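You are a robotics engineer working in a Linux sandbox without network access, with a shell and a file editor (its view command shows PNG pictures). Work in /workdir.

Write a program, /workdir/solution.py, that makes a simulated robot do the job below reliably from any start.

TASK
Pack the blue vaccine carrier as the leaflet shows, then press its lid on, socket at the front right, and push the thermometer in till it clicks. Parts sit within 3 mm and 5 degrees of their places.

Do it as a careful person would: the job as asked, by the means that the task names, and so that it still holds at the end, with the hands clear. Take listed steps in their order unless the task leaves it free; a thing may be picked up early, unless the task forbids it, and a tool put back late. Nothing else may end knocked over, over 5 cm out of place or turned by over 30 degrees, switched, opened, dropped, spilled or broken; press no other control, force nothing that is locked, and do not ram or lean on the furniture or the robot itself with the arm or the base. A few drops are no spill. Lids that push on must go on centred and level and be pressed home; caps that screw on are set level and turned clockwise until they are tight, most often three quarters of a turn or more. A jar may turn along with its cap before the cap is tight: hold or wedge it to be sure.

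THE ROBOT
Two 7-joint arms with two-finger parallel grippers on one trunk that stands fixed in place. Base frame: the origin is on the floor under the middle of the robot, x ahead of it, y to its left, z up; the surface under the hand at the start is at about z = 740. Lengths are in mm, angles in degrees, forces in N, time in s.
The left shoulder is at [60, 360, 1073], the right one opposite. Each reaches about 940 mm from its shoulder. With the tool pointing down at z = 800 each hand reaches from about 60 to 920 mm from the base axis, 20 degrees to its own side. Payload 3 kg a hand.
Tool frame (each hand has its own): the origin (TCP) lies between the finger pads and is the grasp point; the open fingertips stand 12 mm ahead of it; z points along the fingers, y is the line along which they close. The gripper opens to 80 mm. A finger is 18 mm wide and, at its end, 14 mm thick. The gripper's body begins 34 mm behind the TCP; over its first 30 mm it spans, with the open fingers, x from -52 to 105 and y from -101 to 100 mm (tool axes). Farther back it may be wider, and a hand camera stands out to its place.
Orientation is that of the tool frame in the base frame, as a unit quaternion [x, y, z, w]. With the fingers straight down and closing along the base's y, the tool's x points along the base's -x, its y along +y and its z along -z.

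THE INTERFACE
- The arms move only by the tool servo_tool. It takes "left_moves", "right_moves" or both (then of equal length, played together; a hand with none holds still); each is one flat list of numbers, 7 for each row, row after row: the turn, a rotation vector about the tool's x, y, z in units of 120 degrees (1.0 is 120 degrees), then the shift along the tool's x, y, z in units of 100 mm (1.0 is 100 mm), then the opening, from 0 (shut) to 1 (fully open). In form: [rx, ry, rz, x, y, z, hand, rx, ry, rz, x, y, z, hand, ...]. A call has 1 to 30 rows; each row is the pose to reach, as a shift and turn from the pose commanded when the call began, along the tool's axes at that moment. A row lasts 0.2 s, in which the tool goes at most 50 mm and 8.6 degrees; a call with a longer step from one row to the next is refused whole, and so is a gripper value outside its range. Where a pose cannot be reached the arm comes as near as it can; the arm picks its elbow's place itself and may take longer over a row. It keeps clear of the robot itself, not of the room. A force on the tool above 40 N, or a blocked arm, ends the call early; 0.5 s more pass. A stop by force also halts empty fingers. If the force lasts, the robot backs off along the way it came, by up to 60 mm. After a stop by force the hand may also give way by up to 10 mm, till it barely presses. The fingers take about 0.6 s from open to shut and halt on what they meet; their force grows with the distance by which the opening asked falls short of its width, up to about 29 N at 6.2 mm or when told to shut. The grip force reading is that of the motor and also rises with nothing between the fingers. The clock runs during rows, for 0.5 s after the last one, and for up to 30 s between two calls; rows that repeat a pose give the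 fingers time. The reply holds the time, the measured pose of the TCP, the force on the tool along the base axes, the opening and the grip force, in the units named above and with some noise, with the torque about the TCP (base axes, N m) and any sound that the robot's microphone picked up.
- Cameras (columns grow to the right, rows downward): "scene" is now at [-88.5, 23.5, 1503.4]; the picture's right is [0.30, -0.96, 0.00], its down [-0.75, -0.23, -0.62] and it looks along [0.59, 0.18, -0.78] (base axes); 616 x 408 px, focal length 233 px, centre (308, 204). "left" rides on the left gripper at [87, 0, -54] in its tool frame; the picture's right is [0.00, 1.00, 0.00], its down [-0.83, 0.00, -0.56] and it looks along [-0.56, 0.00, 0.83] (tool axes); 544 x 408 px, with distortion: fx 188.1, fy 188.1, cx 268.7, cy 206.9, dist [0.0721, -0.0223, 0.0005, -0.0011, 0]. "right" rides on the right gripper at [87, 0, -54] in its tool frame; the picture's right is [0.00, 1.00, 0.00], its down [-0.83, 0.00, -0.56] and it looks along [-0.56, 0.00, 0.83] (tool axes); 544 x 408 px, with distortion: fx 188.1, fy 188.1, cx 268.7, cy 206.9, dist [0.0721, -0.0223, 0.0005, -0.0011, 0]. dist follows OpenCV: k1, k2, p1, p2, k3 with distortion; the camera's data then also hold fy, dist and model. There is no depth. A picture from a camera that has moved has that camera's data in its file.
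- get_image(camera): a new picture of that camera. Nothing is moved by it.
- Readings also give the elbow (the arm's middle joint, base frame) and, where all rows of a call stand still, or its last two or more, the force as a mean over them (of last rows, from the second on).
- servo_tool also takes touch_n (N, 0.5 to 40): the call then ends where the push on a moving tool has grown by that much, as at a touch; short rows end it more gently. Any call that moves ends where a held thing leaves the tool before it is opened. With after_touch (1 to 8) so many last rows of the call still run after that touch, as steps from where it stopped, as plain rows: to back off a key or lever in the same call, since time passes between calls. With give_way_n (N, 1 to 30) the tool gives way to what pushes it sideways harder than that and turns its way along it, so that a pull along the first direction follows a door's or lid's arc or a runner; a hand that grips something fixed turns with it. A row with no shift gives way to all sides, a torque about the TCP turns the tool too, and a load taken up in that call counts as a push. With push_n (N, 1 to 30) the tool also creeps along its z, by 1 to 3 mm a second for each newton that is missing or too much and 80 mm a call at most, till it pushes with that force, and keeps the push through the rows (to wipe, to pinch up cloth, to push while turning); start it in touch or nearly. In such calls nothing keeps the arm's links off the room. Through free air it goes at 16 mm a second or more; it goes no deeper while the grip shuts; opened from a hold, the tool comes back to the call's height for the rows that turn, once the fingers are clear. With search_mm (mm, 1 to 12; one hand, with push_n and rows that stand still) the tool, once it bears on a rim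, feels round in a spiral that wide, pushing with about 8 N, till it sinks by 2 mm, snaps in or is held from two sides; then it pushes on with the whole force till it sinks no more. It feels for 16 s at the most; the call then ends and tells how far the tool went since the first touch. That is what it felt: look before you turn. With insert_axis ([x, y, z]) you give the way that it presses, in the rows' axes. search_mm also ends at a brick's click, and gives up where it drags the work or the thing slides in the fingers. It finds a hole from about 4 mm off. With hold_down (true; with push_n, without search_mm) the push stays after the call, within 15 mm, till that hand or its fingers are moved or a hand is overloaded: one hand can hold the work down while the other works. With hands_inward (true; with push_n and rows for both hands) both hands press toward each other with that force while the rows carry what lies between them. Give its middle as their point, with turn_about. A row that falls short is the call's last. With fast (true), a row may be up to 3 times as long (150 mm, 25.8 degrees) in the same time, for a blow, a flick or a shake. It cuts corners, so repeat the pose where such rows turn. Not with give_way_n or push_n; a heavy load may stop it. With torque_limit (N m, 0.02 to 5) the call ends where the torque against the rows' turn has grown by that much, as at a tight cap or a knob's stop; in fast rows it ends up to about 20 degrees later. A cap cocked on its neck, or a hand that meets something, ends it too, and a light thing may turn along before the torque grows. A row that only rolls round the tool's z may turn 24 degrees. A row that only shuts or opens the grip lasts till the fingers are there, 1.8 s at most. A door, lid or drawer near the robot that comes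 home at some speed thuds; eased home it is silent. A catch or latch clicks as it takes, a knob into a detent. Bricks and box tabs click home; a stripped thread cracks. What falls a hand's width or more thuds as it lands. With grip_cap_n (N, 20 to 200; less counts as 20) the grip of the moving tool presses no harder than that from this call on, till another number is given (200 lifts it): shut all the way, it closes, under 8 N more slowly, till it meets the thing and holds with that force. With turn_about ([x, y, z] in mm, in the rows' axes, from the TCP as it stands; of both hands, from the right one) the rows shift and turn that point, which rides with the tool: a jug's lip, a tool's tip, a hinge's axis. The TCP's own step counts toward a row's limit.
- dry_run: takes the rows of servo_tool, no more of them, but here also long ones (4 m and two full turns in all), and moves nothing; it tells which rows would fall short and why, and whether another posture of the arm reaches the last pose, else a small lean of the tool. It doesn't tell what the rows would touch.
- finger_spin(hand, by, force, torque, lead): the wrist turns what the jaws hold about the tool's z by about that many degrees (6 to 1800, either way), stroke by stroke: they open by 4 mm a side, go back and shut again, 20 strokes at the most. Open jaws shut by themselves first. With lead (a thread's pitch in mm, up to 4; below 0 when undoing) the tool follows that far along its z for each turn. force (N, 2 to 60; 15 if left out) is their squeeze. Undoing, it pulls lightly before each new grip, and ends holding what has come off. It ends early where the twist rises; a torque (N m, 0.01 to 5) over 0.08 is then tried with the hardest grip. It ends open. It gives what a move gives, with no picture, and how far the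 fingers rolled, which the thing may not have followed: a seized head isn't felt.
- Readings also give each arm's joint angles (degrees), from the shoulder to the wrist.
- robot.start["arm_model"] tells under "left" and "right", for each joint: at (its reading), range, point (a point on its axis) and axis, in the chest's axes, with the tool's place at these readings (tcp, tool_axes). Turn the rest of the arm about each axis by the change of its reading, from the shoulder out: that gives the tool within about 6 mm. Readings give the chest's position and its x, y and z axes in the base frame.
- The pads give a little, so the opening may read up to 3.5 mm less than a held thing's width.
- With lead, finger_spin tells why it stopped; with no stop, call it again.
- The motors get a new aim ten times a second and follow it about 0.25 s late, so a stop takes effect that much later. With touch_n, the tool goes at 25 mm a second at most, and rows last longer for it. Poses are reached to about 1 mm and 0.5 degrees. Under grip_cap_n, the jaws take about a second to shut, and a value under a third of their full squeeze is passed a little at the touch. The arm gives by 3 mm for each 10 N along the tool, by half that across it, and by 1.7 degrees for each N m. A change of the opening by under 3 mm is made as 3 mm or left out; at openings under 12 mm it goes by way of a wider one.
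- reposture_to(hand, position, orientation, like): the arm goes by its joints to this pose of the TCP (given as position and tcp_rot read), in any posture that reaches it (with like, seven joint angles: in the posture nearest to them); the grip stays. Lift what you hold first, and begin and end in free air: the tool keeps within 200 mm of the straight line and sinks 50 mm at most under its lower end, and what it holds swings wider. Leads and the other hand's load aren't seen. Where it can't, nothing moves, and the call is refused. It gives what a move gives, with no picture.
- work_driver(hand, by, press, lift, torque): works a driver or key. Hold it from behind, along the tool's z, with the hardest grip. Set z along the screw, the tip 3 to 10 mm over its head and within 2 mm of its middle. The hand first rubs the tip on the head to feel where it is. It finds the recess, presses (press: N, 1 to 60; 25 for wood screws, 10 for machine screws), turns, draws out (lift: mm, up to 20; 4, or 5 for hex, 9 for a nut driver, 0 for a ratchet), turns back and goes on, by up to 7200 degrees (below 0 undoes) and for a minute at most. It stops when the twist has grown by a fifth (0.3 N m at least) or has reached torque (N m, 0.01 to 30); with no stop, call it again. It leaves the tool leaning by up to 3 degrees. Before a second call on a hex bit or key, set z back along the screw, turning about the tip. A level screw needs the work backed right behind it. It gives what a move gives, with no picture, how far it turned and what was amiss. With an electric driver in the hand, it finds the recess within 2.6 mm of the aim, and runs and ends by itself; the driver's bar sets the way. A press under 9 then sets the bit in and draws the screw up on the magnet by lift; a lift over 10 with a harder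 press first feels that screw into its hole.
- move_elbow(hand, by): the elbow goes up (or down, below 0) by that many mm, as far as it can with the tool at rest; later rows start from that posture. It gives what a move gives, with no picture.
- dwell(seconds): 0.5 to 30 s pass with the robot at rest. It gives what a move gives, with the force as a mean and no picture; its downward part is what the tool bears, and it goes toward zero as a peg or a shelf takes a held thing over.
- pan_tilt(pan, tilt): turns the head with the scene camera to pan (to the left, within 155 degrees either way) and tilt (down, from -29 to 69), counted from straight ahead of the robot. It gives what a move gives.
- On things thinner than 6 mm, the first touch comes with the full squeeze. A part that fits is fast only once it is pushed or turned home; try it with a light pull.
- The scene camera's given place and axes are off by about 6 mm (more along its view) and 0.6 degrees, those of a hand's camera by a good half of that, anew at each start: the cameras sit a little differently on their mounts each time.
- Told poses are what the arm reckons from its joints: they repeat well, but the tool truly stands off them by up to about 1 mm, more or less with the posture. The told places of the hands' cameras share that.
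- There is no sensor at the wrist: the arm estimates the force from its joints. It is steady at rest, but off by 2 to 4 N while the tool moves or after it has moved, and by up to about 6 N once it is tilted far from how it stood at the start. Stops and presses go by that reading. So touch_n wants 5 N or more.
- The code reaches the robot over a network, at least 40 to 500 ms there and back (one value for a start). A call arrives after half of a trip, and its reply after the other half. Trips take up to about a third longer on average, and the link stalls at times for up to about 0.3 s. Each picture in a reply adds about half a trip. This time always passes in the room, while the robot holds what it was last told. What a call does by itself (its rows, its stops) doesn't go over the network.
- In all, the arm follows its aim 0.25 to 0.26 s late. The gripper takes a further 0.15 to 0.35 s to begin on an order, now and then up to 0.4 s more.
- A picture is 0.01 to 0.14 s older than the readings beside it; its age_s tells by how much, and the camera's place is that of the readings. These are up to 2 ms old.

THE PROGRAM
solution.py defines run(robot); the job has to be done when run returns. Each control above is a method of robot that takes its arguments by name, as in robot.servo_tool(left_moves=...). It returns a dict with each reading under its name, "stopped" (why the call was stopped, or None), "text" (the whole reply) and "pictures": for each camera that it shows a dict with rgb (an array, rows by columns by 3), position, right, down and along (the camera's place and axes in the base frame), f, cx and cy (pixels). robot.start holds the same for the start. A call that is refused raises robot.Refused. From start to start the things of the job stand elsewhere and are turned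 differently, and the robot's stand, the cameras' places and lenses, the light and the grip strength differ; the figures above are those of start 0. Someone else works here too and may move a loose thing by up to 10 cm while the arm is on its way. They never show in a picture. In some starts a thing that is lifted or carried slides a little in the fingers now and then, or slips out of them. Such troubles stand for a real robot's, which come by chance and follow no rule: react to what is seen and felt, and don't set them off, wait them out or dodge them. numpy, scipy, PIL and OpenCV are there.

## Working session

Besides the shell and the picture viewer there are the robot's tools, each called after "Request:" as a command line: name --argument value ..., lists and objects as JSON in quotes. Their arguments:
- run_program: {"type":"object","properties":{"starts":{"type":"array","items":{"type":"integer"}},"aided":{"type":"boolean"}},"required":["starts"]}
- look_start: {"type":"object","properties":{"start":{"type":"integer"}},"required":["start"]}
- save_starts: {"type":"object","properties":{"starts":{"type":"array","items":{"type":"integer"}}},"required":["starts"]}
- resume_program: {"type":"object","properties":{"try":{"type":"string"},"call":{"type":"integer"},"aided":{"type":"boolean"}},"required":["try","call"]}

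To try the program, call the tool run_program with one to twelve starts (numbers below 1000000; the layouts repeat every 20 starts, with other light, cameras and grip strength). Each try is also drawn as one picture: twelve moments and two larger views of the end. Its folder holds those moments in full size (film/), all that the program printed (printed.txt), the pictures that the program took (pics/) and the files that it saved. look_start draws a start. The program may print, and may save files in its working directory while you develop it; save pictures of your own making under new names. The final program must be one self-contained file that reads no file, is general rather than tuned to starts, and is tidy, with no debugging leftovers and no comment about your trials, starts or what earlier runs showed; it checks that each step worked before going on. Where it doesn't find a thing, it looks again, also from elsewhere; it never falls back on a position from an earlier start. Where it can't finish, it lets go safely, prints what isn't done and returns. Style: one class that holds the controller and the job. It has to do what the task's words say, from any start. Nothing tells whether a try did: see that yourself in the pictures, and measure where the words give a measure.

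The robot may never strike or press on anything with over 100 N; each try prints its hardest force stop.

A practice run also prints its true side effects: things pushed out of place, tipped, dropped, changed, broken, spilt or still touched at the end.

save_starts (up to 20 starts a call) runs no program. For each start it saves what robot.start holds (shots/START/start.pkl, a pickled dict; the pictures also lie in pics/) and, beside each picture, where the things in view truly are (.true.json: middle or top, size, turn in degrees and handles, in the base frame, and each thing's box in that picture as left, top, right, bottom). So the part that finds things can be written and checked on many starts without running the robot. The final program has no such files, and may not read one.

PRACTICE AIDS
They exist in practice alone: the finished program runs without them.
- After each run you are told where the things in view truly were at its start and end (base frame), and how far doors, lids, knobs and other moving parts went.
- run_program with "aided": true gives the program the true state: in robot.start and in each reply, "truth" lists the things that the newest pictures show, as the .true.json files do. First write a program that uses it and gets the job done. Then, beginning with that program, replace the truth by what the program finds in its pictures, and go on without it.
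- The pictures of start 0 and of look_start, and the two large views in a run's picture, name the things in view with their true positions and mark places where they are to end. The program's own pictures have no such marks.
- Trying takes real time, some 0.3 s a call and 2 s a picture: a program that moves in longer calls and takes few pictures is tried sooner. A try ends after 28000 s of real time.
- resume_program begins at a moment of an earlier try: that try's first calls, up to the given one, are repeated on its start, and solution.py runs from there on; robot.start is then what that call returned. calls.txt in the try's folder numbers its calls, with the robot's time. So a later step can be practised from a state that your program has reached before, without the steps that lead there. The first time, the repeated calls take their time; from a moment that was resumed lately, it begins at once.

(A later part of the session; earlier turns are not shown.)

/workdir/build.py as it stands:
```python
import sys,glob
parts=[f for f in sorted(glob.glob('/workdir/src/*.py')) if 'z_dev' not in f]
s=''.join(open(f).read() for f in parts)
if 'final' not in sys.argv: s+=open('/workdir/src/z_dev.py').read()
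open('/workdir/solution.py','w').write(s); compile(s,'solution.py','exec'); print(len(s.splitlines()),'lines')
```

```bash
cd /workdir && cat src/c_vision.py
```

```text
# ---------------------------------------------------------------- pictures

def make_view(picture, mount, width):
    """A hand camera's picture with its colour channels and the part of it that the gripper leaves free."""
    left, _, right = np.linalg.svd(np.array([picture['right'], picture['down'], picture['along']]).T)
    told = frame(picture['position'], left @ right)
    light = (picture['rgb'].astype(np.float32) / 255) ** GAMMA
    view = SimpleNamespace(
        told=told, eye=told @ mount, focal=picture['f'], centre=np.array([picture['cx'], picture['cy']]),
        lens=picture['dist'], free=np.zeros(light.shape[:2], np.uint8),
        colours=cv2.GaussianBlur(light, (0, 0), 0.6) + (DARK / 255) ** GAMMA)
    view.free[4:-36, 4:-4] = 1
    for shape in FINGER_SHAPES:
        for side in (1, -1):
            corners = apply(inv(CAMERA @ mount), (shape + (0, width / 2, 0)) * (1, side, 1))
            cv2.fillConvexPoly(view.free, cv2.convexHull(to_pixels(view, corners).astype(np.int32)), 0)
    view.free = cv2.erode(view.free, np.ones((5, 5), np.uint8))
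    return view


CAMERA = frame((87, 0, -54), np.array([[0, 1, 0], [-0.8269, 0, -0.5624], [-0.5624, 0, 0.8269]]).T)
GAMMA, DARK = 2.2, 25
CHANNELS = {'light': (1 / 3, 1 / 3, 1 / 3), 'blue': (-1, 0, 1), 'red': (1, -1, 0), 'yellow': (0.5, 0.5, -1)}


def to_pixels(view, points):
    """Points in the camera's axes, seen through its lens."""
    x, y = np.moveaxis(points[..., :2] / np.maximum(points[..., 2:], 1.0), -1, 0)
    k1, k2, p1, p2, _ = view.lens
    r2 = np.minimum(x * x + y * y, 3.2)
    swell = 1 + k1 * r2 + k2 * r2 * r2
    return np.stack([x * swell + 2 * p1 * x * y + p2 * (r2 + 2 * x * x),
                     y * swell + p1 * (r2 + 2 * y * y) + 2 * p2 * x * y], -1) * view.focal + view.centre


def project(view, points):
    return to_pixels(view, (points - view.eye[:3, 3]) @ view.eye[:3, :3])


def sample(image, pixels, order=cv2.INTER_LINEAR):
    return cv2.remap(image, pixels.astype(np.float32), None, order)


FACETS = np.array([rot('z', angle)[:, 0] for angle in range(0, 360, 30)] + [(0, 0, 1), (0, 0, -1)])
EXTENTS = {kind: np.array([(solid @ FACETS.T).max(0) for solid in solids]) for kind, solids in SOLIDS.items()}


def hidden(eye, points, kind, pose, margin):
    """Which points lie behind a thing that is grown by margin."""
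    back = inv(pose)
    start = FACETS @ apply(back, eye)
    run = apply(back, points) @ FACETS.T - start + 1e-9
    share = (EXTENTS[kind][:, None] + margin - start) / run
    enter = np.where(run < 0, share, 0).max(-1)
    return (enter < np.minimum(np.where(run > 0, share, 1).min(-1), 1)).any(0)


def trace(view, kind, pose, others):
    """Visible points on a thing's outlines: their places on it, outward normals in the picture, outline numbers."""
    to_camera = inv(view.eye) @ pose
    points, tangents, numbers = [np.zeros((0, 3))], [np.zeros((0, 3))], [np.zeros(0, int)]
    for number, (corners, _, _) in enumerate(OUTLINES[kind]):
        seen = apply(to_camera, corners)
        if seen[:, 2].min() < 5:
            continue
        flat = seen[:, :2] / seen[:, 2:] * view.focal
        ring = cv2.convexHull(flat.astype(np.float32), returnPoints=False)[:, 0]
        after = np.roll(ring, -1)
        lengths = norm(flat[after] - flat[ring], axis=1)
        count = int(np.clip(6 * lengths.sum() ** 0.42, 16, 120))
        along = np.interp((np.arange(count) + 0.5) / count * lengths.sum(), np.r_[0, lengths.cumsum()],
                          np.arange(len(ring) + 1))
        side = along.astype(int)
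        step = corners[after[side]] - corners[ring[side]]
        points.append(corners[ring[side]] + (along % 1)[:, None] * step)
        tangents.append(step / norm(step, axis=1, keepdims=True))
        numbers.append(np.full(count, number))
    points, tangents, numbers = map(np.concatenate, (points, tangents, numbers))
    if len(points):
        world = apply(pose, points)
        keep = sample(view.free, project(view, world)[None], cv2.INTER_NEAREST)[0] > 0
        for other, place, margin in [(kind, pose, -1.2)] + [(*thing, 1.5) for thing in others]:
            keep[keep] = ~hidden(view.eye[:3, 3], world[keep], other, place, margin)
        points, tangents, numbers = points[keep], tangents[keep], numbers[keep]
    step = to_pixels(view, apply(to_camera, points + 0.3 * tangents)) - to_pixels(view, apply(to_camera, points))
    return points, step[:, ::-1] * (1, -1) / (norm(step, axis=1, keepdims=True) + 1e-9), numbers


STRIDE = 0.5


def edge_profiles(view, kind, pixels, normals, numbers, reach):
    """Along each normal, to reach pixels either way: belief in an edge of the expected colour, and its steepness."""
    offsets = np.arange(-reach - 2 * STRIDE, reach + 2.5 * STRIDE, STRIDE)
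    lines = pixels[:, None] + offsets[:, None] * normals[:, None]
    across = normals[:, None, ::-1] * (1, -1)
    colours = sum(sample(view.colours, lines + shift * across) for shift in (-1.6, -0.8, 0, 0.8, 1.6))
    level = gaussian_filter1d(colours, 10, axis=1, mode='nearest')
    fall = (colours[:, :-4] - colours[:, 4:]) / level[:, 2:-2] / GAMMA
    steep = norm(fall, axis=-1)
    strength = 0.7 * steep
    for number, (_, channel, sign) in enumerate(OUTLINES[kind]):
        if sign:
            strength[numbers == number] = np.maximum(fall[numbers == number] @ CHANNELS[channel] * sign, 0)
    belief = strength ** 2 / (strength ** 2 + FAINT ** 2)
    return belief, steep * belief


FAINT = 0.06


def measure(views, kind, pose, pivot, others, reach):
    """A thing's edge profiles in some views, and how far they move per step about the pivot and per step of the eye."""
    found = []
    for view in views:
        points, normals, numbers = trace(view, kind, pose, others)
        if not len(points):
            continue
        seen = apply(inv(view.eye) @ pose, points)
        pixels = to_pixels(view, seen)
        slope = np.stack([((to_pixels(view, seen + 0.1 * axis) - pixels) * normals).sum(1) * 10
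                          for axis in np.eye(3)], 1)
        own, arms = slope @ (inv(view.eye) @ pivot)[:3, :3], apply(inv(pivot) @ pose, points)
        rates = np.hstack([own, np.radians(np.cross(arms, own)), -slope, -np.radians(np.cross(seen, slope))])
        found.append((*edge_profiles(view, kind, pixels, normals, numbers, reach), rates, numbers))
    if not found:
        return None
    belief, steep, rates, numbers = map(np.concatenate, zip(*found))
    return SimpleNamespace(belief=belief, steep=steep, rates=rates, numbers=numbers)


def best_guess(edges, spread):
    """The step within spread that lays the outlines on the most edges, by a narrowing random search."""
    random = np.random.default_rng(0)
    rates = edges.rates[:, :6]
    peaks = edges.belief * (edges.steep >= maximum_filter1d(edges.steep, 5))
    middle, rows = (peaks.shape[1] - 1) / 2, np.arange(len(peaks))
    pool, scale = np.zeros((1, 6)), spread
    for blur in (4.0, 2.5, 1.5):
        table = gaussian_filter1d(maximum_filter1d(peaks, int(blur) // 2 * 2 + 1), blur / 2)
        table[:, [0, -1]] = 0
        steps = np.vstack([pool, pool[random.integers(len(pool), size=900)] + random.normal(size=(900, 6)) * scale])
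        columns = np.clip(steps @ rates.T / STRIDE + middle + 0.5, 0, 2 * middle).astype(int)
        score = table[rows, columns].mean(1) - 0.004 * ((steps / (spread + 1e-9)) ** 2).sum(1)
        pool = steps[np.argsort(-score)[:12]]
        scale = np.minimum(scale, 0.25 * blur / (np.abs(rates).mean(0) + 1e-9))
    return pool[0]


def nearest_edges(edges):
    """Offset of the steepest edge in each profile, and the belief in it."""
    rows, width = np.arange(len(edges.steep)), edges.steep.shape[1]
    top = edges.steep.argmax(1)
    inner = np.clip(top, 1, width - 2)
    before, peak, after = (edges.steep[rows, inner + k] for k in (-1, 0, 1))
    fine = np.clip(0.5 * (before - after) / np.minimum(before - 2 * peak + after, -1e-9), -1, 1)
    return (inner + fine - (width - 1) / 2) * STRIDE, edges.belief[rows, inner] * (top == inner)


def best_step(edges, mean, spread):
    """The step, about mean and within spread, that lays the outlines on their edges, by robust least squares.

    Blur makes outlines look a little larger or smaller than they are, so each may also swell as a whole.
    """
    offsets, trust = nearest_edges(edges)
    rates = edges.rates[:, :len(mean)]
    scaled = np.hstack([rates * spread, SWELL * np.eye(edges.numbers.max() + 1)[edges.numbers]])
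    wanted, weights = offsets - rates @ mean, trust
    for _ in range(6):
        step = np.linalg.solve(scaled.T * weights @ scaled + STIFF * np.eye(scaled.shape[1]), scaled.T * weights @ wanted)
        weights = trust / (1 + ((wanted - scaled @ step) / 0.5) ** 2)
    return mean + step[:len(mean)] * spread


SWELL, STIFF = 0.6, 1.5


def fit(views, kind, guess, spread, others=(), pivot=None, reaches=(14, 6, 2.5, 2)):
    """Lay a thing's outlines on the edges, its pose free by spread along and about the pivot's axes.

    Gives the pose and how well it fits: the share of the visible points that have an edge.
    """
    pivot = upright(apply(guess, anchor(kind))) if pivot is None else pivot
    own, spread, step = inv(pivot) @ guess, np.array(spread, float), np.zeros(6)
    for reach in reaches:
        edges = measure(views, kind, pivot @ nudge(step) @ own, pivot @ nudge(step), others, reach)
        if edges is None:
            return guess, 0.0
        if reach > 3:
            near = 0.4 * reach / (np.abs(edges.rates[:, :6]).mean(0) + 1e-9)
            step = step + best_guess(edges, np.minimum(spread, near))
        else:
            step = step + best_step(edges, -step, spread)
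    offsets, trust = nearest_edges(edges)
    hits, main = trust * (np.abs(offsets) < 1.0), edges.numbers == 0
    fit.parts = [hits[part].sum() / (part.sum() + 6) for part in (main, ~main)]
    return pivot @ nudge(step) @ own, float(np.sqrt(np.prod(fit.parts)))


def calibrate(views, carrier):
    """How a camera truly sits on its mount, and the carrier's pose, from several views of the carrier."""
    spread, step = np.array([30, 30, 0, 0, 0, 10, 2.5, 2.5, 2.5, 0.35, 0.35, 0.35]), np.zeros(12)
    for reach in (10, 7, 5, 3, 2, 2, 2):
        pose = carrier @ nudge(step)
        edges = measure(views, 'carrier', pose, pose, (), reach)
        if reach > 2:
            edges.belief[edges.numbers > 1] = 0
        step = step + best_step(edges, -step, spread)
        for view in views:
            view.eye = view.told @ nudge(step[6:])
    return nudge(step[6:]), carrier @ nudge(step)


def refit(view, kind, guess, spread, others=(), pivot=None):
    """As fit, for a thing that is most likely where it was: a far-off pose is taken only if it fits clearly better."""
    near = fit([view], kind, guess, spread, others, pivot, (3, 2.5, 2, 2))
    far = fit([view], kind, guess, spread, others, pivot, (20, 10, 5, 2.5, 2, 2))
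    return far if far[1] > near[1] + 0.03 else near


def anchor(kind):
    """The middle of the top of a thing's first outline."""
    return np.array([0, 0, OUTLINES[kind][0][0][:, 2].max()])


def likely_spots(view, kind, area, count):
    """Places (and yaws) where the picture, laid flat at a thing's height, has the colour pattern of its top."""
    cell, channel = 2.5, OUTLINES[kind][0][1]
    xs, ys = np.meshgrid(np.arange(*area[:2], cell), np.arange(*area[2:], cell))
    places = np.dstack([xs, ys, np.full(xs.shape, TRAY + anchor(kind)[2])])
    pixels = project(view, places)
    shown = (sample(view.free, pixels, cv2.INTER_NEAREST) > 0) & ((places - view.eye[:3, 3]) @ view.eye[:3, 2] > 20)
    flat = np.log(sample(view.colours, pixels) + 1e-6) @ np.float32(CHANNELS[channel]) / GAMMA
    flat = np.tanh(4 * (cv2.GaussianBlur(flat, (0, 0), 1.2) - cv2.GaussianBlur(flat, (0, 0), 4))) * shown
    half = int(max(norm(corners[:, :2], axis=1).max() for corners, name, _ in OUTLINES[kind] if name == channel) / cell) + 10
    yaws = np.arange(0, PERIOD[kind], 5) if half > 25 else [0]
    scores = []
    for yaw in yaws:
        pattern = np.zeros((2 * half + 1,) * 2, np.float32)
        for corners, name, sign in OUTLINES[kind]:
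            if name == channel:
                shape = np.round((corners @ rot('z', yaw).T)[:, :2] / cell + half).astype(np.int32)
                pattern += cv2.fillConvexPoly(np.zeros_like(pattern), cv2.convexHull(shape), sign)
        pattern = cv2.GaussianBlur(pattern, (0, 0), 1.5) - cv2.GaussianBlur(pattern, (0, 0), 4)
        scores.append(cv2.filter2D(flat, -1, pattern / np.abs(pattern).sum(), borderType=cv2.BORDER_CONSTANT))
    best = np.max(scores, 0)
    peaks = np.argwhere((best == maximum_filter(best, 9)) & (best > 0.05))
    peaks = sorted(map(tuple, peaks), key=lambda peak: -best[peak])[:count]
    return [(places[peak], yaws[int(np.argmax([score[peak] for score in scores]))] if half > 25 else None)
            for peak in peaks]


def search(views, kind, area, others, rests):
    """Every thing of a kind that the views show in an area, resting in one of the given ways; the best first."""
    found, tried = [], []
    for view in views:
        for spot, seen_yaw in likely_spots(view, kind, area, 4 + 2 * COUNT[kind]):
            eye = view.eye[:3, 3]
            if any(norm(spot - other) < 8 for other in tried) or any(
                    hidden(eye, spot[None], *thing, 3.0)[0] for thing in others):
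                continue
            tried.append(spot)
            tries = []
            for tilt, foot in rests:
                rest = frame((0, 0, foot), rot('y', tilt))
                top = apply(rest, anchor(kind))
                place = eye + (spot - eye) * (top[2] - eye[2]) / (spot[2] - eye[2])
                yaws = np.arange(0, 360 if tilt else PERIOD[kind], 20) if tilt or seen_yaw is None else [seen_yaw]
                for yaw in yaws:
                    guess = upright(place, yaw) @ frame(-top) @ rest
                    tries.append(fit(views, kind, guess, (4, 4, 1.5, 0, 0, 6), others, reaches=(7, 2.5)))
            pose = max(tries, key=lambda one: one[1])[0]
            found.append(fit(views, kind, pose, (3, 3, 1, 0, 0, 3), others, reaches=(3, 2.5, 2)))
    return distinct(kind, found)


def distinct(kind, found):
    """The best of those fits that stand for one and the same thing, the best first."""
    kept = []
    for pose, quality in sorted(found, key=lambda one: -one[1]):
        if all(norm(apply(pose, anchor(kind)) - apply(other, anchor(kind))) > 18 for other, _ in kept):
            kept.append((pose, quality))
    return kept
```

```bash
cd /workdir && python3 build.py
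```

```text
1034 lines
```

Request:
run_program --starts '[3]' --aided true

```text
start 3: the program ran to its end; ended at 830 s after 433 calls; force stops 0; side effects: none; picture: runs/008_start3/film.png
truly, at the start (base frame, mm): insulated carrier middle [691.0, 187.0, 808.0], turned -87.0 degrees; ice pack middle [498.0, 590.0, 787.0], turned -92.0 degrees; ice pack middle [493.0, 450.0, 787.0], turned -92.0 degrees; ice pack middle [585.0, 399.0, 787.0], turned -2.0 degrees; ice pack middle [713.0, 394.0, 787.0], turned -2.0 degrees; vial rack middle [513.0, -5.0, 785.0], turned -90.0 degrees; vaccine vial middle [745.0, -174.0, 771.0], turned 180.0 degrees; vaccine vial middle [597.0, -181.0, 771.0], turned -86.0 degrees; vaccine vial middle [473.0, -75.0, 771.0], turned 2.0 degrees; vaccine vial middle [477.0, -216.0, 771.0], turned 110.0 degrees; foam pad middle [670.0, -40.0, 760.0], turned -90.0 degrees; carrier lid middle [663.0, 545.0, 776.0], turned -92.0 degrees; dial thermometer middle [693.0, -195.0, 760.0], turned -90.0 degrees; vial tray middle [608.0, -90.0, 750.0], turned -90.0 degrees; ice pack tray middle [617.0, 510.0, 746.0], turned -92.0 degrees; vaccine carrier leaflet middle [1023.0, 256.0, 873.0], turned -95.0 degrees
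truly, at the end (base frame, mm): insulated carrier middle [691.0, 187.0, 808.0], turned -87.0 degrees; carrier lid middle [691.0, 187.0, 897.0], turned -87.0 degrees; dial thermometer middle [634.0, 124.0, 915.0], turned -87.0 degrees; ice pack tray middle [617.0, 510.0, 746.0], turned -92.0 degrees
The carrier is packed and shut.
clock 830.0 pictures 121 cpu 26
```

```bash
cd /workdir && cat runs/008_start3/log.txt | cut -c1-220
```

```text
[5] p1 carrier? 0.57 [693.9 182.3]
[20] p6 calibrated left 0.43 [ 0.6 -1.5  7.7] [-0.   0.4  0.2]
[43] p11 calibrated right 0.46 [5.6 3.3 5.7] [-0.3  0.3  0.2]
[54] p13 search lid [(([663., 545.]), 0, 0.74), (([665., 587.]), 0, 0.32), (([661., 496.]), 0, 0.32)]
[54] p13 search pack [(([585., 398.]), 0, 0.8), (([713., 394.]), 0, 0.77), (([498., 590.]), 0, 0.73), (([493., 450.]), 0, 0.63), (([675., 530.]), 0, 0.31), (([889., 199.]), 0, 0.27)]
[54] p13 plan pack left 0.19 0.5 True [497.9 590.  745.4]
[59] p14 above pack 0.77 err[-0.3 -0.1  1.3] yaw -0.1 tilt 0/0
[63] p15 close pack 0.41 err[-0.2 -0.3  1. ] yaw -0.1 tilt 0/0 [-0.4 -0.1  0.1]
[65] p15 gripped 19.4
[71] p16 held pack 0.49 err[-0.2 -0.3  1.1] yaw -0.6 tilt 1/0 [-0.2  0.4 -0.1] [-0.2  0.3  0.1]
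[71] p16 follow carrier 0.67 [ 0.   0.2 -1.1]
[80] p16 lowered 0.77 None
[80] p16 let go True None
[85] p17 follow carrier 0.8 [0.2 0.2 0.1]
[85] p17 check pack 0.5 err[-0.1  0.   0.2] yaw 0.1 tilt 0/0 [ 0.4  0.3 -0.2] [0.  0.2 0.3]
[85] p17 plan pack left 0.2 0.5 True [492.8 450.1 745.1]
[89] p18 above pack 0.75 err[-0.9 -0.1  1.1] yaw -0.3 tilt 0/0
[93] p19 close pack 0.45 err[-1.   0.   1.6] yaw -0.1 tilt 0/0 [-0.2  0.2  0.1]
[95] p19 gripped 19.4
[101] p20 held pack 0.45 err[-0.6 -0.2  1.2] yaw -0.5 tilt 1/1 [-0.6 -0.2  0.3] [ 0.1 -0.   0.1]
[101] p20 follow carrier 0.83 [-1.  -0.1  0.1]
[109] p20 lowered 0.31 None
[109] p20 let go True None
[115] p21 follow carrier 0.79 [ 1.   0.3 -0.1]
[115] p21 check pack 0.15 err[0.7 0.  0.3] yaw -0.3 tilt 0/0 [ 0.1 -0.3 -0.1] [-0.  -0.  -0.1]
[117] p22 follow carrier 0.86 [-0.1  0.   0.1]
[117] p22 check pack 0.27 err[1.2 0.4 0.3] yaw 0.7 tilt 0/0 [ 0.9 -0.1 -0.3] [-0.1 -0.3  0.8]
[117] p22 plan pack left 0.93 0.5 True [584.7 398.4 745.2]
[124] p23 above pack 0.77 err[-0.3 -0.5  1.4] yaw -0.1 tilt 0/0
[128] p24 close pack 0.6 err[-0.4 -0.5  1.6] yaw -0.1 tilt 0/0 [-0.1 -0.3  0.1]
[130] p24 gripped 19.4
[134] p25 held pack 0.49 err[-0.5 -0.   0.8] yaw -0.2 tilt 0/0 [-0.4  0.1  0.5] [-0.1 -0.   0.1]
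[134] p25 follow carrier 0.68 [-0.3 -0.7 -0.2]
[143] p25 lowered 0.31 None
[143] p25 let go True None
[148] p26 follow carrier 0.84 [ 0.1 -0.2 -0.1]
[148] p26 check pack 0.54 err[-0.2 -0.2  0.1] yaw -0.2 tilt 0/0 [ 0.4  0.  -0.1] [-0.   0.  -0.1]
[148] p26 plan pack left 0.93 0.5 True [712.6 393.6 745.6]
[152] p27 above pack 0.68 err[-0.6  0.1  1.4] yaw -0.3 tilt 0/0
[156] p28 close pack 0.44 err[-0.3  0.1  1.6] yaw -0.1 tilt 0/0 [ 0.1 -0.  -0.1]
[157] p28 gripped 19.4
[163] p29 held pack 0.38 err[-0.3 -0.6  1.4] yaw -0.1 tilt 0/0 [-0.5 -0.2  0.4] [ 0.1  0.  -0.2]
[163] p29 follow carrier 0.8 [ 0.2  0.5 -0.1]
[171] p29 lowered 0.72 None
[171] p29 let go True None
[176] p30 follow carrier 0.85 [-0.1 -0.2  0.2]
[176] p30 check pack 0.42 err[ 0.  -1.3  0.1] yaw 0.0 tilt 0/0 [-0.9 -0.6 -0.2] [-0.   0.2  0.2]
[187] p32 search rack [(([514.,  -6.]), 0, 0.57), (([513.,  33.]), 0, 0.26), (([564.,  -8.]), 0, 0.25)]
[187] p32 search vial [(([ 477., -217.]), 0, 0.68), (([ 745., -175.]), 0, 0.63), (([472., -75.]), 0, 0.57), (([ 597., -182.]), 0, 0.48), (([954., 159.]), 0, 0.25), (([922., 148.]), 0, 0.21)]
[187] p32 search foam [(([670., -41.]), 0, 0.61), (([ 693., -205.]), 0, 0.24), (([ 733., -159.]), 0, 0.24)]
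[187] p32 search dial [(([ 693., -196.]), 0, 0.73), (([558.,  -4.]), 0, 0.29), (([ 756., -149.]), 41, 0.27)]
[194] p32 plan rack left 3.66 2.5 True [513.6  -6.1 745.5]
[199] p33 above rack 0.63 err[-0.8  0.5  0.7] yaw 0.4 tilt 0/0
[203] p34 close rack 0.68 err[-0.2  0.2  1.4] yaw -0.1 tilt 0/0 [-0.6 -0.4 -0.1]
[205] p34 gripped 16.8
[210] p35 held rack 0.65 err[-0.6 -0.3  1.7] yaw 0.2 tilt 0/0 [ 0.2 -0.2 -0.2] [ 0.2  0.1 -0.2]
[210] p35 follow carrier 0.63 [-0.3  0.5  0.3]
[218] p35 lowered 0.1 None
[218] p35 let go True None
[224] p36 follow carrier 0.82 [ 0.4 -0.1 -0.1]
[224] p36 check rack 0.49 err[-0.3 -0.1  0.8] yaw -0.1 tilt 0/0 [ 0.2 -0.   0.4] [0.1 0.1 0.1]
[224] p36 plan vial left 8.42 21.5 True [472.1 -75.1 744.1]
[229] p37 above vial 0.63 err[-0.1  0.1  0.2] yaw 0.0 tilt 0/0
[232] p38 close vial 0.56 err[-1.1  0.2  2. ] yaw 0.0 tilt 0/0 [ 1.5  0.2 -1.4]
[236] p38 gripped 19.7
[241] p39 held vial 0.67 err[-2.5  0.   3.1] yaw 0.0 tilt 1/0 [ 0.7  0.6 -0.5] [-0.7  0.4 -0. ]
[241] p39 follow carrier 0.59 [-0.4  0.2  0. ]
[248] p39 lowered -0.29 None
[248] p39 let go True None
[254] p40 follow carrier 0.79 [ 0.5 -0.1 -0.1]
[254] p40 check vial 0.43 err[-0.3 -0.1  0.4] yaw 0.0 tilt 0/0 [ 0.8  0.  -0. ] [-0.  0.  0.]
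[254] p40 plan vial left 8.42 21.5 True [ 477.1 -216.8  744.2]
[259] p41 above vial 0.72 err[0.1 0.1 0.3] yaw 0.0 tilt 0/0
[263] p42 close vial 0.6 err[-0.7 -0.1  1.8] yaw 0.0 tilt 1/0 [ 0.5 -0.2 -1.7]
[266] p42 gripped 19.7
[273] p43 held vial 0.56 err[-1.7 -0.4  1.9] yaw 0.0 tilt 1/1 [ 1.  -0.6 -0.4] [0.4 0.7 0. ]
[273] p43 follow carrier 0.62 [-0.5  0.   0. ]
[280] p43 lowered -0.04 None
[280] p43 let go True None
[285] p44 follow carrier 0.8 [0.2 0.  0. ]
[285] p44 check vial 0.65 err[ 0.2 -0.1  0.5] yaw 0.0 tilt 0/0 [ 1.1  0.1 -0. ] [-0. -0.  0.]
[285] p44 plan vial left 9.24 21.5 True [ 597.2 -181.6  745. ]
[290] p45 above vial 0.56 err[-0.1 -0.1  0.9] yaw 0.0 tilt 0/0
[294] p46 close vial 0.68 err[-0.1  0.1  1.8] yaw 0.0 tilt 1/0 [ 0.3  0.1 -1.4]
[296] p46 gripped 19.8
[302] p47 held vial 0.57 err[-1.2  0.4  2.4] yaw 0.0 tilt 1/1 [ 1.6 -0.2 -0.2] [0.1 0.9 0. ]
[302] p47 follow carrier 0.63 [-0.1  0.1  0. ]
[309] p47 lowered -0.38 None
[309] p47 let go True None
[314] p48 follow carrier 0.82 [ 0.1 -0.3 -0. ]
[314] p48 check vial 0.65 err[ 0.1 -0.2  0.5] yaw 0.0 tilt 0/0 [ 0.6 -0.4  0. ] [-0. -0.  0.]
[319] p48 plan vial right 0.0 0 False [ 745.1 -174.6  744.5]
[323] p49 above vial 0.74 err[ 0.6 -0.4  0.5] yaw 0.0 tilt 0/0
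[327] p50 close vial 0.58 err[ 0.4 -0.2  1.5] yaw 0.0 tilt 1/0 [ 1.   0.3 -1.1]
[330] p50 gripped 19.7
[336] p51 held vial 0.5 err[-0.1 -0.1  1.7] yaw 0.0 tilt 1/1 [ 0.8  0.  -0.4] [0.1 0.6 0. ]
[346] p51 lowered 1.52 None
[346] p51 let go True None
[354] p53 search vial [(([514.,  -5.]), 0, 0.65), (([955., 161.]), 0, 0.21), (([922., 147.]), 0, 0.21)]
[358] p53 plan vial left 8.41 21.5 True [513.8  -4.6 743.9]
[364] p54 above vial 0.57 err[ 0.8  0.5 -0. ] yaw 0.0 tilt 0/0
[367] p55 close vial 0.62 err[-0.2  0.3  1.8] yaw 0.0 tilt 0/0 [ 1.7  0.6 -1.7]
[370] p55 gripped 19.8
[376] p56 held vial 0.57 err[-1.3 -0.6  2.4] yaw 0.0 tilt 1/1 [ 1.1 -0.6 -0.3] [0.4 0.5 0. ]
[376] p56 follow carrier 0.65 [-0.2  0.1 -0.1]
[383] p56 lowered -0.12 None
[383] p56 let go True None
[389] p57 follow carrier 0.72 [0.7 0.  0.1]
[389] p57 check vial 0.42 err[ 0.8 -0.1  0.6] yaw 0.0 tilt 0/0 [ 1.3 -0.4  0.1] [-0. -0. -0.]
[396] p57 plan foam left 3.04 0 True [670.3 -40.8 744.6]
[400] p58 above foam 0.69 err[-0.5 -0.1  0.5] yaw 0.1 tilt 0/0
[403] p59 close foam 0.55 err[-0.8 -0.1  1.2] yaw 0.1 tilt 0/0 [ 0.3 -0.2 -0.5]
[405] p59 gripped 12.5
[410] p60 held foam 0.61 err[-0.3  0.4  1.1] yaw -0.3 tilt 1/0 [-0.6 -0.   0.2] [0.  0.4 0.2]
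[410] p60 follow carrier 0.21 [-0.6  0.3 -0.2]
[412] p61 held foam 0.52 err[-0.5  0.1  1. ] yaw -0.2 tilt 0/0 [-0.  0.  0.] [-0.  0. -0.]
[412] p61 follow carrier 0.24 [-0.8  0.1 -0.1]
[413] p62 held foam 0.59 err[-0.4  0.1  1. ] yaw -0.3 tilt 0/0 [-0.  0.  0.] [ 0. -0.  0.]
[413] p62 follow carrier 0.25 [-0.7  0.1 -0.1]
[416] p63 held foam 0.63 err[-0.6 -0.2  1.3] yaw 0.3 tilt 1/1 [ 0.  0. -0.] [-0.  0. -0.]
[426] p63 lowered 0.52 None
[426] p63 let go True None
[441] p65 search foam [(([670., -41.]), 0, 0.62), (([ 730., -171.]), 0, 0.2), (([ 405., -305.]), 0, 0.18)]
[446] p65 plan foam left 3.04 0 True [670.1 -40.7 744. ]
[452] p66 above foam 0.67 err[-0.6 -0.4  0.1] yaw 0.2 tilt 0/0
[456] p67 close foam 0.53 err[-0.7 -0.3  1.1] yaw 0.3 tilt 0/0 [ 0.6  0.3 -0.5]
[458] p67 gripped 12.5
[463] p68 held foam 0.52 err[-0.7 -0.5  1.6] yaw -0.2 tilt 0/0 [ 0.5 -0.2 -0.4] [0.2 0.1 0. ]
[463] p68 follow carrier 0.24 [-0.6  0.1 -0.3]
[464] p69 held foam 0.53 err[-0.8 -0.8  1.6] yaw -0.3 tilt 0/0 [-0.1 -0.  -0. ] [ 0. -0.  0.]
[464] p69 follow carrier 0.28 [-0.5 -0.1 -0.2]
[466] p70 held foam 0.52 err[-0.7  0.2  1.5] yaw -0.3 tilt 0/0 [-0.  0.  0.] [0. 0. 0.]
[466] p70 follow carrier 0.24 [-0.5 -0.  -0.1]
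[469] p71 held foam 0.55 err[-0.3  0.2  1.6] yaw 0.4 tilt 0/0 [-0.7  0.   0.2] [-0.   0.1 -0.1]
[479] p71 lowered 0.12 None
[479] p71 let go True None
[494] p73 search foam [(([670., -41.]), 0, 0.61), (([ 734., -180.]), 0, 0.2), (([ 406., -305.]), 0, 0.18)]
[499] p73 plan foam left 3.04 0 True [670.  -40.8 745.1]
[504] p74 above foam 0.52 err[ 0.8 -0.1  0.4] yaw 0.5 tilt 0/0
[508] p75 close foam 0.53 err[ 0.9 -0.  -0.2] yaw 0.4 tilt 1/0 [0.1 0.8 0.1]
[510] p75 gripped 12.6
[515] p76 held foam 0.53 err[-0.9 -0.3  1. ] yaw -0.2 tilt 1/1 [ 2.1  0.5 -1.3] [-0.5  0.4  0.1]
[515] p76 follow carrier 0.25 [-0.8 -0.  -0. ]
[517] p77 held foam 0.46 err[0.5 0.5 1.4] yaw -0.2 tilt 0/0 [-0.9  0.   0.2] [-0.   0.1 -0. ]
[517] p77 follow carrier 0.24 [-0.5  0.2 -0.2]
[519] p78 held foam 0.45 err[0.4 0.1 0.6] yaw -0.1 tilt 0/0 [0. 0. 0.] [-0.  0. -0.]
[519] p78 follow carrier 0.27 [-0.6  0.2 -0.1]
[522] p79 held foam 0.6 err[-0.5  0.2  1.2] yaw -0.3 tilt 1/1 [0.3 0.1 0. ] [-0.1 -0.1 -0.2]
[532] p79 lowered 1.61 None
[532] p79 let go True None
[547] p81 search foam [(([673., -41.]), 0, 0.61), (([ 404., -305.]), 0, 0.19), (([586.,  57.]), 0, 0.19)]
[552] p81 plan foam left 3.04 0 True [672.7 -41.2 744.4]
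[558] p82 above foam 0.73 err[-0.3  0.3  0.3] yaw 0.2 tilt 0/0
[561] p83 close foam 0.62 err[0.2 0.4 0.6] yaw -0.1 tilt 0/0 [ 0.4  0.5 -0.6]
[563] p83 gripped 12.5
[568] p84 held foam 0.43 err[0.7 0.3 1. ] yaw 0.0 tilt 1/0 [ 0.5  0.1 -0.1] [-0.1  0.1 -0.1]
[568] p84 follow carrier 0.23 [-0.6  0.1 -0. ]
[570] p85 held foam 0.54 err[-1.1 -0.3  1.6] yaw 0.0 tilt 1/0 [ 1.8  0.  -0.5] [-0.  -0.2  0. ]
[570] p85 follow carrier 0.21 [-0.4  0.1 -0. ]
[572] p86 held foam 0.53 err[-1.1  0.4  1.7] yaw 0.0 tilt 1/0 [-0.3  0.   0. ] [ 0. -0. -0.]
[572] p86 follow carrier 0.23 [-0.5  0.2 -0.2]
[575] p87 held foam 0.63 err[-0.8 -0.1  1.2] yaw 0.1 tilt 1/0 [-1.   0.1  0.4] [-0.1  0.3 -0.3]
[584] p87 lowered 0.35 None
[584] p87 let go True None
[600] p89 search foam [(([673., -42.]), 0, 0.62), (([ 823., -418.]), 0, 0.18), (([ 479., -412.]), 0, 0.17)]
[605] p89 plan foam left 3.05 0 True [672.9 -41.8 744.6]
[610] p90 above foam 0.73 err[-0.   0.2  0.3] yaw -0.5 tilt 0/0
[614] p91 close foam 0.56 err[-0.4  0.1  1.2] yaw -0.4 tilt 0/0 [ 0.1  0.1 -0.7]
[616] p91 gripped 12.8
[621] p92 held foam 0.52 err[-0.3  0.1  0.8] yaw 0.6 tilt 1/0 [ 0.3 -0.   0. ] [-0.   0.5  0.4]
[621] p92 follow carrier 0.2 [-0.9  0.2 -0.2]
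[623] p93 held foam 0.39 err[-0.3 -0.   0.9] yaw 0.4 tilt 0/0 [-0.9 -0.   0.1] [0.  0.  0.2]
[623] p93 follow carrier 0.23 [-0.8  0.1 -0. ]
[624] p94 held foam 0.45 err[0.  0.1 0.7] yaw -0.2 tilt 0/0 [ 0. -0.  0.] [-0.   0.   0.1]
[624] p94 follow carrier 0.22 [-0.4  0.3 -0.1]
[628] p95 held foam 0.62 err[-0.3  0.6  0.8] yaw -0.1 tilt 1/1 [ 0.5  0.1 -0. ] [-0.1 -0.1 -0.1]
[637] p95 lowered 0.18 None
[637] p95 let go True None
[653] p97 search foam [(([672., -42.]), 0, 0.68), (([774., -63.]), 0, 0.2), (([ 825., -422.]), 0, 0.15)]
[665] p97 plan foam left 3.05 0 True [671.7 -41.6 744.7]
[670] p98 above foam 0.71 err[-0.9 -0.1  0.5] yaw 0.4 tilt 0/0
[674] p99 close foam 0.57 err[-1.   0.   0.9] yaw 0.5 tilt 0/0 [ 0.5 -0.   0.1]
[676] p99 gripped 13.0
[681] p100 held foam 0.46 err[-0.2 -0.3  0.8] yaw -0.4 tilt 1/0 [-0.8 -0.  -0.1] [-0.   0.3  0.1]
[681] p100 follow carrier 0.29 [-0.5  0.2 -0.1]
[683] p101 held foam 0.38 err[0.1 0.5 0.8] yaw -0.5 tilt 1/0 [-0.3 -0.  -0. ] [0.  0.1 0.2]
[683] p101 follow carrier 0.28 [-0.4  0.2 -0.1]
[684] p102 held foam 0.43 err[-0.1  0.2  0.8] yaw -0.1 tilt 0/1 [ 0.  0. -0.] [-0. -0.  0.]
[684] p102 follow carrier 0.26 [-0.7  0.2  0.1]
[688] p103 held foam 0.56 err[-0.1  0.2  1.3] yaw 0.2 tilt 1/0 [ 0.5  0.1 -0. ] [-0.1  0.  -0.3]
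[697] p103 lowered 0.29 None
[697] p103 let go True None
[712] p105 search foam [(([672., -42.]), 0, 0.56), (([ 733., -145.]), 0, 0.24), (([ 824., -422.]), 0, 0.18)]
[717] p105 plan foam left 3.05 0 True [672.2 -41.9 744.5]
[723] p106 above foam 0.72 err[-0.4 -0.3  0.2] yaw -0.4 tilt 0/0
[727] p107 close foam 0.63 err[-0.1 -0.2  0.8] yaw -0.6 tilt 0/0 [ 0.2  0.  -1.1]
[730] p107 gripped 12.6
[734] p108 held foam 0.6 err[-3.2  0.2  2.1] yaw -0.0 tilt 1/0 [ 2.6  0.2 -1.2] [-0.2  0.1 -0.4]
[734] p108 follow carrier 0.44 [-2.   0.1 -0.1]
[739] p108 lowered -0.03 None
[739] p108 let go True None
[744] p109 follow carrier 0.77 [1.7 0.1 0. ]
[744] p109 check foam 0.68 err[-0.1  0.   0.3] yaw -0.2 tilt 0/0 [ 1.6  0.6 -0.6] [-0.1 -0.2 -0.1]
[744] p109 plan lid left 0.8 0 True [663.  544.6 746.2]
[749] p110 follow carrier 0.89 [-0.1 -0.7 -0.2]
[753] p111 above lid 0.85 err[-0.2 -0.4  0.7] yaw -0.1 tilt 0/0
[757] p112 close lid 0.76 err[ 0.2 -0.3  2. ] yaw -0.1 tilt 0/0 [ 0.6 -0.3 -1.3]
[759] p112 gripped 15.8
[766] p113 held lid 0.72 err[0.1 0.3 1.8] yaw -0.3 tilt 1/0 [-0.   0.2  0.4] [-0.1  0.1 -0.1]
[769] p113 touched 2.45 None
   [773] EVENT snap  [690.6, 186.2, 921.6]
[773] p113 pressed 1.05 None snap [-14.2, 3.3, 28.4]
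[773] p113 let go True None
[779] p114 follow lid 0.81 [-0.3 -0.8 -0.3]
[789] p116 search dial [(([ 693., -196.]), 0, 0.74), (([479., -35.]), 41, 0.28), (([ 722., -161.]), 41, 0.24)]
[789] p116 plan dial right 0.88 0 True [ 693.5 -195.8  746. ]
[795] p117 above dial 0.6 err[ 0.5 -0.2  0.3] yaw 0.0 tilt 0/0
[798] p118 close dial 0.43 err[-0.5 -0.   1.7] yaw 0.0 tilt 1/0 [ 1.5  0.6 -1.5]
[802] p118 gripped 44.8
[808] p119 held dial 0.47 err[-1.1 -0.6  1.7] yaw 0.0 tilt 3/1 [ 1.  -0.1 -0.5] [ 0.6  2.8 -0. ]
[808] p119 follow lid 0.57 [0.8 1.2 1.4]
[812] p119 touched 10.96 stopped in row 9 (right hand): the force on the tool changed
   [816] EVENT snap stopped in row 15 (right hand): it sank and bears again, or is held from two sides; the commanded pose is now the measured one [632.7, 123.5, 927.4]
[816] p119 pressed -0.04 stopped in row 15 (right hand): it sank and bears again, or  snap [-0.3, 0.5, 3.0]
[816] p119 let go True stopped in row 15 (right hand): it sank and bears again, or 
[822] p120 follow lid 0.31 [ 2.   0.3 -1. ]
[826] p121 follow lid 0.36 [ 1.3  1.9 -1.4]
[826] p121 check dial 0.38 err[-0.4  2.2  0.1] yaw 0.0 tilt 0/2 [-1.6  0.2 -0.3] [-0.1  0.1 -0. ]
```

View /workdir/runs/008_start3/film.png

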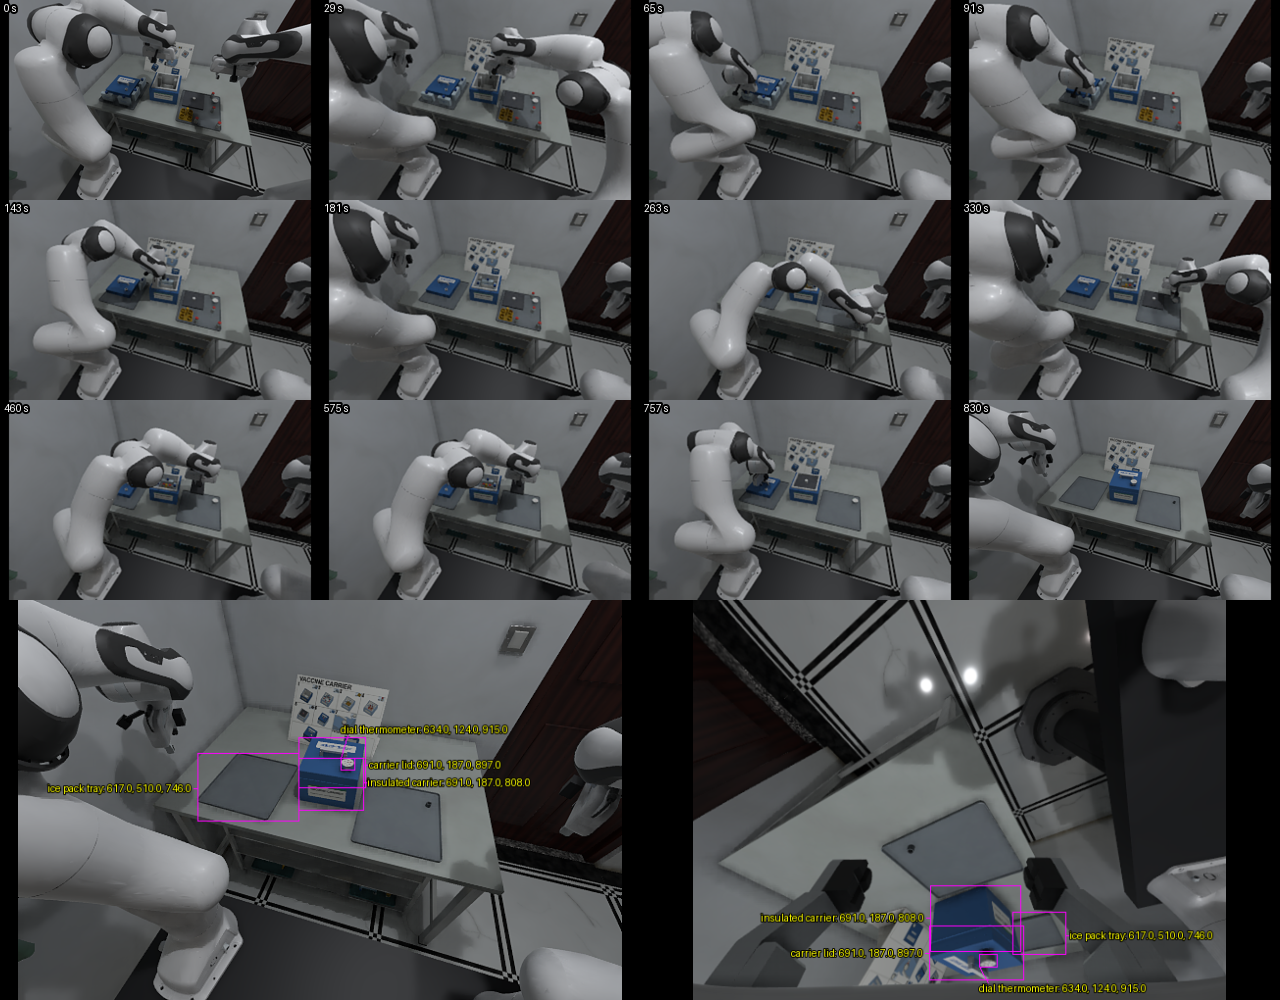

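```bash
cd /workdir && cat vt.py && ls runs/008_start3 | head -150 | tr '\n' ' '
```

```text
# offline test helpers
import glob,pickle,os,time,sys
for f in ('a_geometry','b_models','c_vision'): exec(open(f'/workdir/src/{f}.py').read())
np.set_printoptions(precision=2,suppress=True,linewidth=170)
NAMES={'insulated carrier':'carrier','ice pack':'pack','vial rack':'rack','vaccine vial':'vial','foam pad':'foam','carrier lid':'lid','dial thermometer':'dial'}
def load(f):
    p=pickle.load(open(f,'rb'))
    if p['rgb'].ndim<3: p['rgb']=cv2.imdecode(p['rgb'],1)
    p['file']=f; return p
def truth(p):
    out=[]
    for t in p['truth']:
        if t['name'] in NAMES:
            k=NAMES[t['name']]; c=np.array(t['centre']); T=upright(c-[0,0,t['size'][2]/2],t['yaw']+90)
            if k=='carrier': T[2,3]=740
            elif t['tilt']<3: T[2,3]=t['foot_top_z'][0]
            out.append((k,T,t))
    return out
def mk(p,mount=np.eye(4)):
    v=make_view(p,mount,p['width']); v.rgb=p['rgb']; return v
def draw(v,items,sc=3,r=None,others=(),mask=False):
    im=v.rgb[:,:,::-1].astype(np.float32)
    if r is not None:
        k,T=items[0]; u=project(v,apply(T,np.concatenate([o[0] for o in OUTLINES[k]]).mean(0))).astype(int); x0,y0=np.clip(u-r,0,(544-2*r,408-2*r)); im=im[y0:y0+2*r,x0:x0+2*r]
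    else: x0=y0=0
    im=(255*(im/np.percentile(im,99.5)).clip(0,1)**0.75).astype(np.uint8); im=cv2.resize(im,None,fx=sc,fy=sc,interpolation=cv2.INTER_CUBIC)
    cols=[(0,0,255),(0,255,0),(0,255,255),(255,0,255),(255,255,0),(0,128,255)]
    for k,T in items:
        P,n,num=trace(v,k,T,others)
        for u,i in zip(project(v,apply(T,P)),num): cv2.circle(im,tuple(int(round(x)) for x in ((u-(x0,y0)+.5)*sc-.5)),1,cols[i%6],-1)
    if mask:
        c,_=cv2.findContours(v.free,cv2.RETR_LIST,cv2.CHAIN_APPROX_SIMPLE); cv2.polylines(im,[((a-(x0,y0))*sc).astype(np.int32) for a in c],True,(255,255,255),1)
    return np.ascontiguousarray(im[::-1,::-1])
def tile(ims,cols,out='/workdir/pics/m.png'):
    h=max(i.shape[0] for i in ims);w=max(i.shape[1] for i in ims)
    W=np.zeros((h*((len(ims)+cols-1)//cols),w*cols,3),np.uint8)
    for k,i in enumerate(ims): W[h*(k//cols):h*(k//cols)+i.shape[0],w*(k%cols):w*(k%cols)+i.shape[1]]=i
    cv2.imwrite(out,W)
RUNS=[f'runs/007_start{s}' for s in (0,2,3,4,5,6)]
def mounts(): return pickle.load(open('/workdir/mounts.pkl','rb'))
def target(p,kind):
    ts=truth(p); c=[t for t in ts if t[0]==kind]
    if not c: return None,None
    t=min(c,key=lambda t:norm(t[1][:2,3]-p['tcp'][:2,3])); return t,[(o[0],o[1]) for o in ts if o is not t]
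def pics(tag,runs=None):
    M=mounts()
    for d in runs or RUNS:
        for f in sorted(glob.glob(f'{d}/p*_{tag}.pkl')):
            p=load(f); yield p,mk(p,M[d,p['hand']])
calls.txt film film.png log.txt p001_find_carrier.pkl p002_calibrate_camera.pkl p003_calibrate_camera.pkl p004_calibrate_camera.pkl p005_calibrate_camera.pkl p006_calibrate_camera.pkl p007_calibrate_camera.pkl p008_calibrate_camera.pkl p009_calibrate_camera.pkl p010_calibrate_camera.pkl p011_calibrate_camera.pkl p012_find.pkl p013_find.pkl p014_pack_pre.pkl p015_pack_at.pkl p016_pack_align.pkl p017_look_into_carrier.pkl p018_pack_pre.pkl p019_pack_at.pkl p020_pack_align.pkl p021_look_into_carrier.pkl p022_look_into_carrier.pkl p023_pack_pre.pkl p024_pack_at.pkl p025_pack_align.pkl p026_look_into_carrier.pkl p027_pack_pre.pkl p028_pack_at.pkl p029_pack_align.pkl p030_look_into_carrier.pkl p031_find.pkl p032_find.pkl p033_rack_pre.pkl p034_rack_at.pkl p035_rack_align.pkl p036_look_into_carrier.pkl p037_vial_pre.pkl p038_vial_at.pkl p039_vial_align.pkl p040_look_into_carrier.pkl p041_vial_pre.pkl p042_vial_at.pkl p043_vial_align.pkl p044_look_into_carrier.pkl p045_vial_pre.pkl p046_vial_at.pkl p047_vial_align.pkl p048_look_into_carrier.pkl p049_vial_pre.pkl p050_vial_at.pkl p051_vial_align.pkl p052_find.pkl p053_find.pkl p054_vial_pre.pkl p055_vial_at.pkl p056_vial_align.pkl p057_look_into_carrier.pkl p058_foam_pre.pkl p059_foam_at.pkl p060_foam_align.pkl p061_foam_align.pkl p062_foam_align.pkl p063_foam_align.pkl p064_find.pkl p065_find.pkl p066_foam_pre.pkl p067_foam_at.pkl p068_foam_align.pkl p069_foam_align.pkl p070_foam_align.pkl p071_foam_align.pkl p072_find.pkl p073_find.pkl p074_foam_pre.pkl p075_foam_at.pkl p076_foam_align.pkl p077_foam_align.pkl p078_foam_align.pkl p079_foam_align.pkl p080_find.pkl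 p081_find.pkl p082_foam_pre.pkl p083_foam_at.pkl p084_foam_align.pkl p085_foam_align.pkl p086_foam_align.pkl p087_foam_align.pkl p088_find.pkl p089_find.pkl p090_foam_pre.pkl p091_foam_at.pkl p092_foam_align.pkl p093_foam_align.pkl p094_foam_align.pkl p095_foam_align.pkl p096_find.pkl p097_find.pkl p098_foam_pre.pkl p099_foam_at.pkl p100_foam_align.pkl p101_foam_align.pkl p102_foam_align.pkl p103_foam_align.pkl p104_find.pkl p105_find.pkl p106_foam_pre.pkl p107_foam_at.pkl p108_foam_align.pkl p109_look_into_carrier.pkl p110_look_into_carrier.pkl p111_lid_pre.pkl p112_lid_at.pkl p113_lid_align.pkl p114_look_into_carrier.pkl p115_find.pkl p116_find.pkl p117_dial_pre.pkl p118_dial_at.pkl p119_dial_align.pkl p120_look_into_carrier.pkl p121_look_into_carrier.pkl pics printed.txt solution.py 
```

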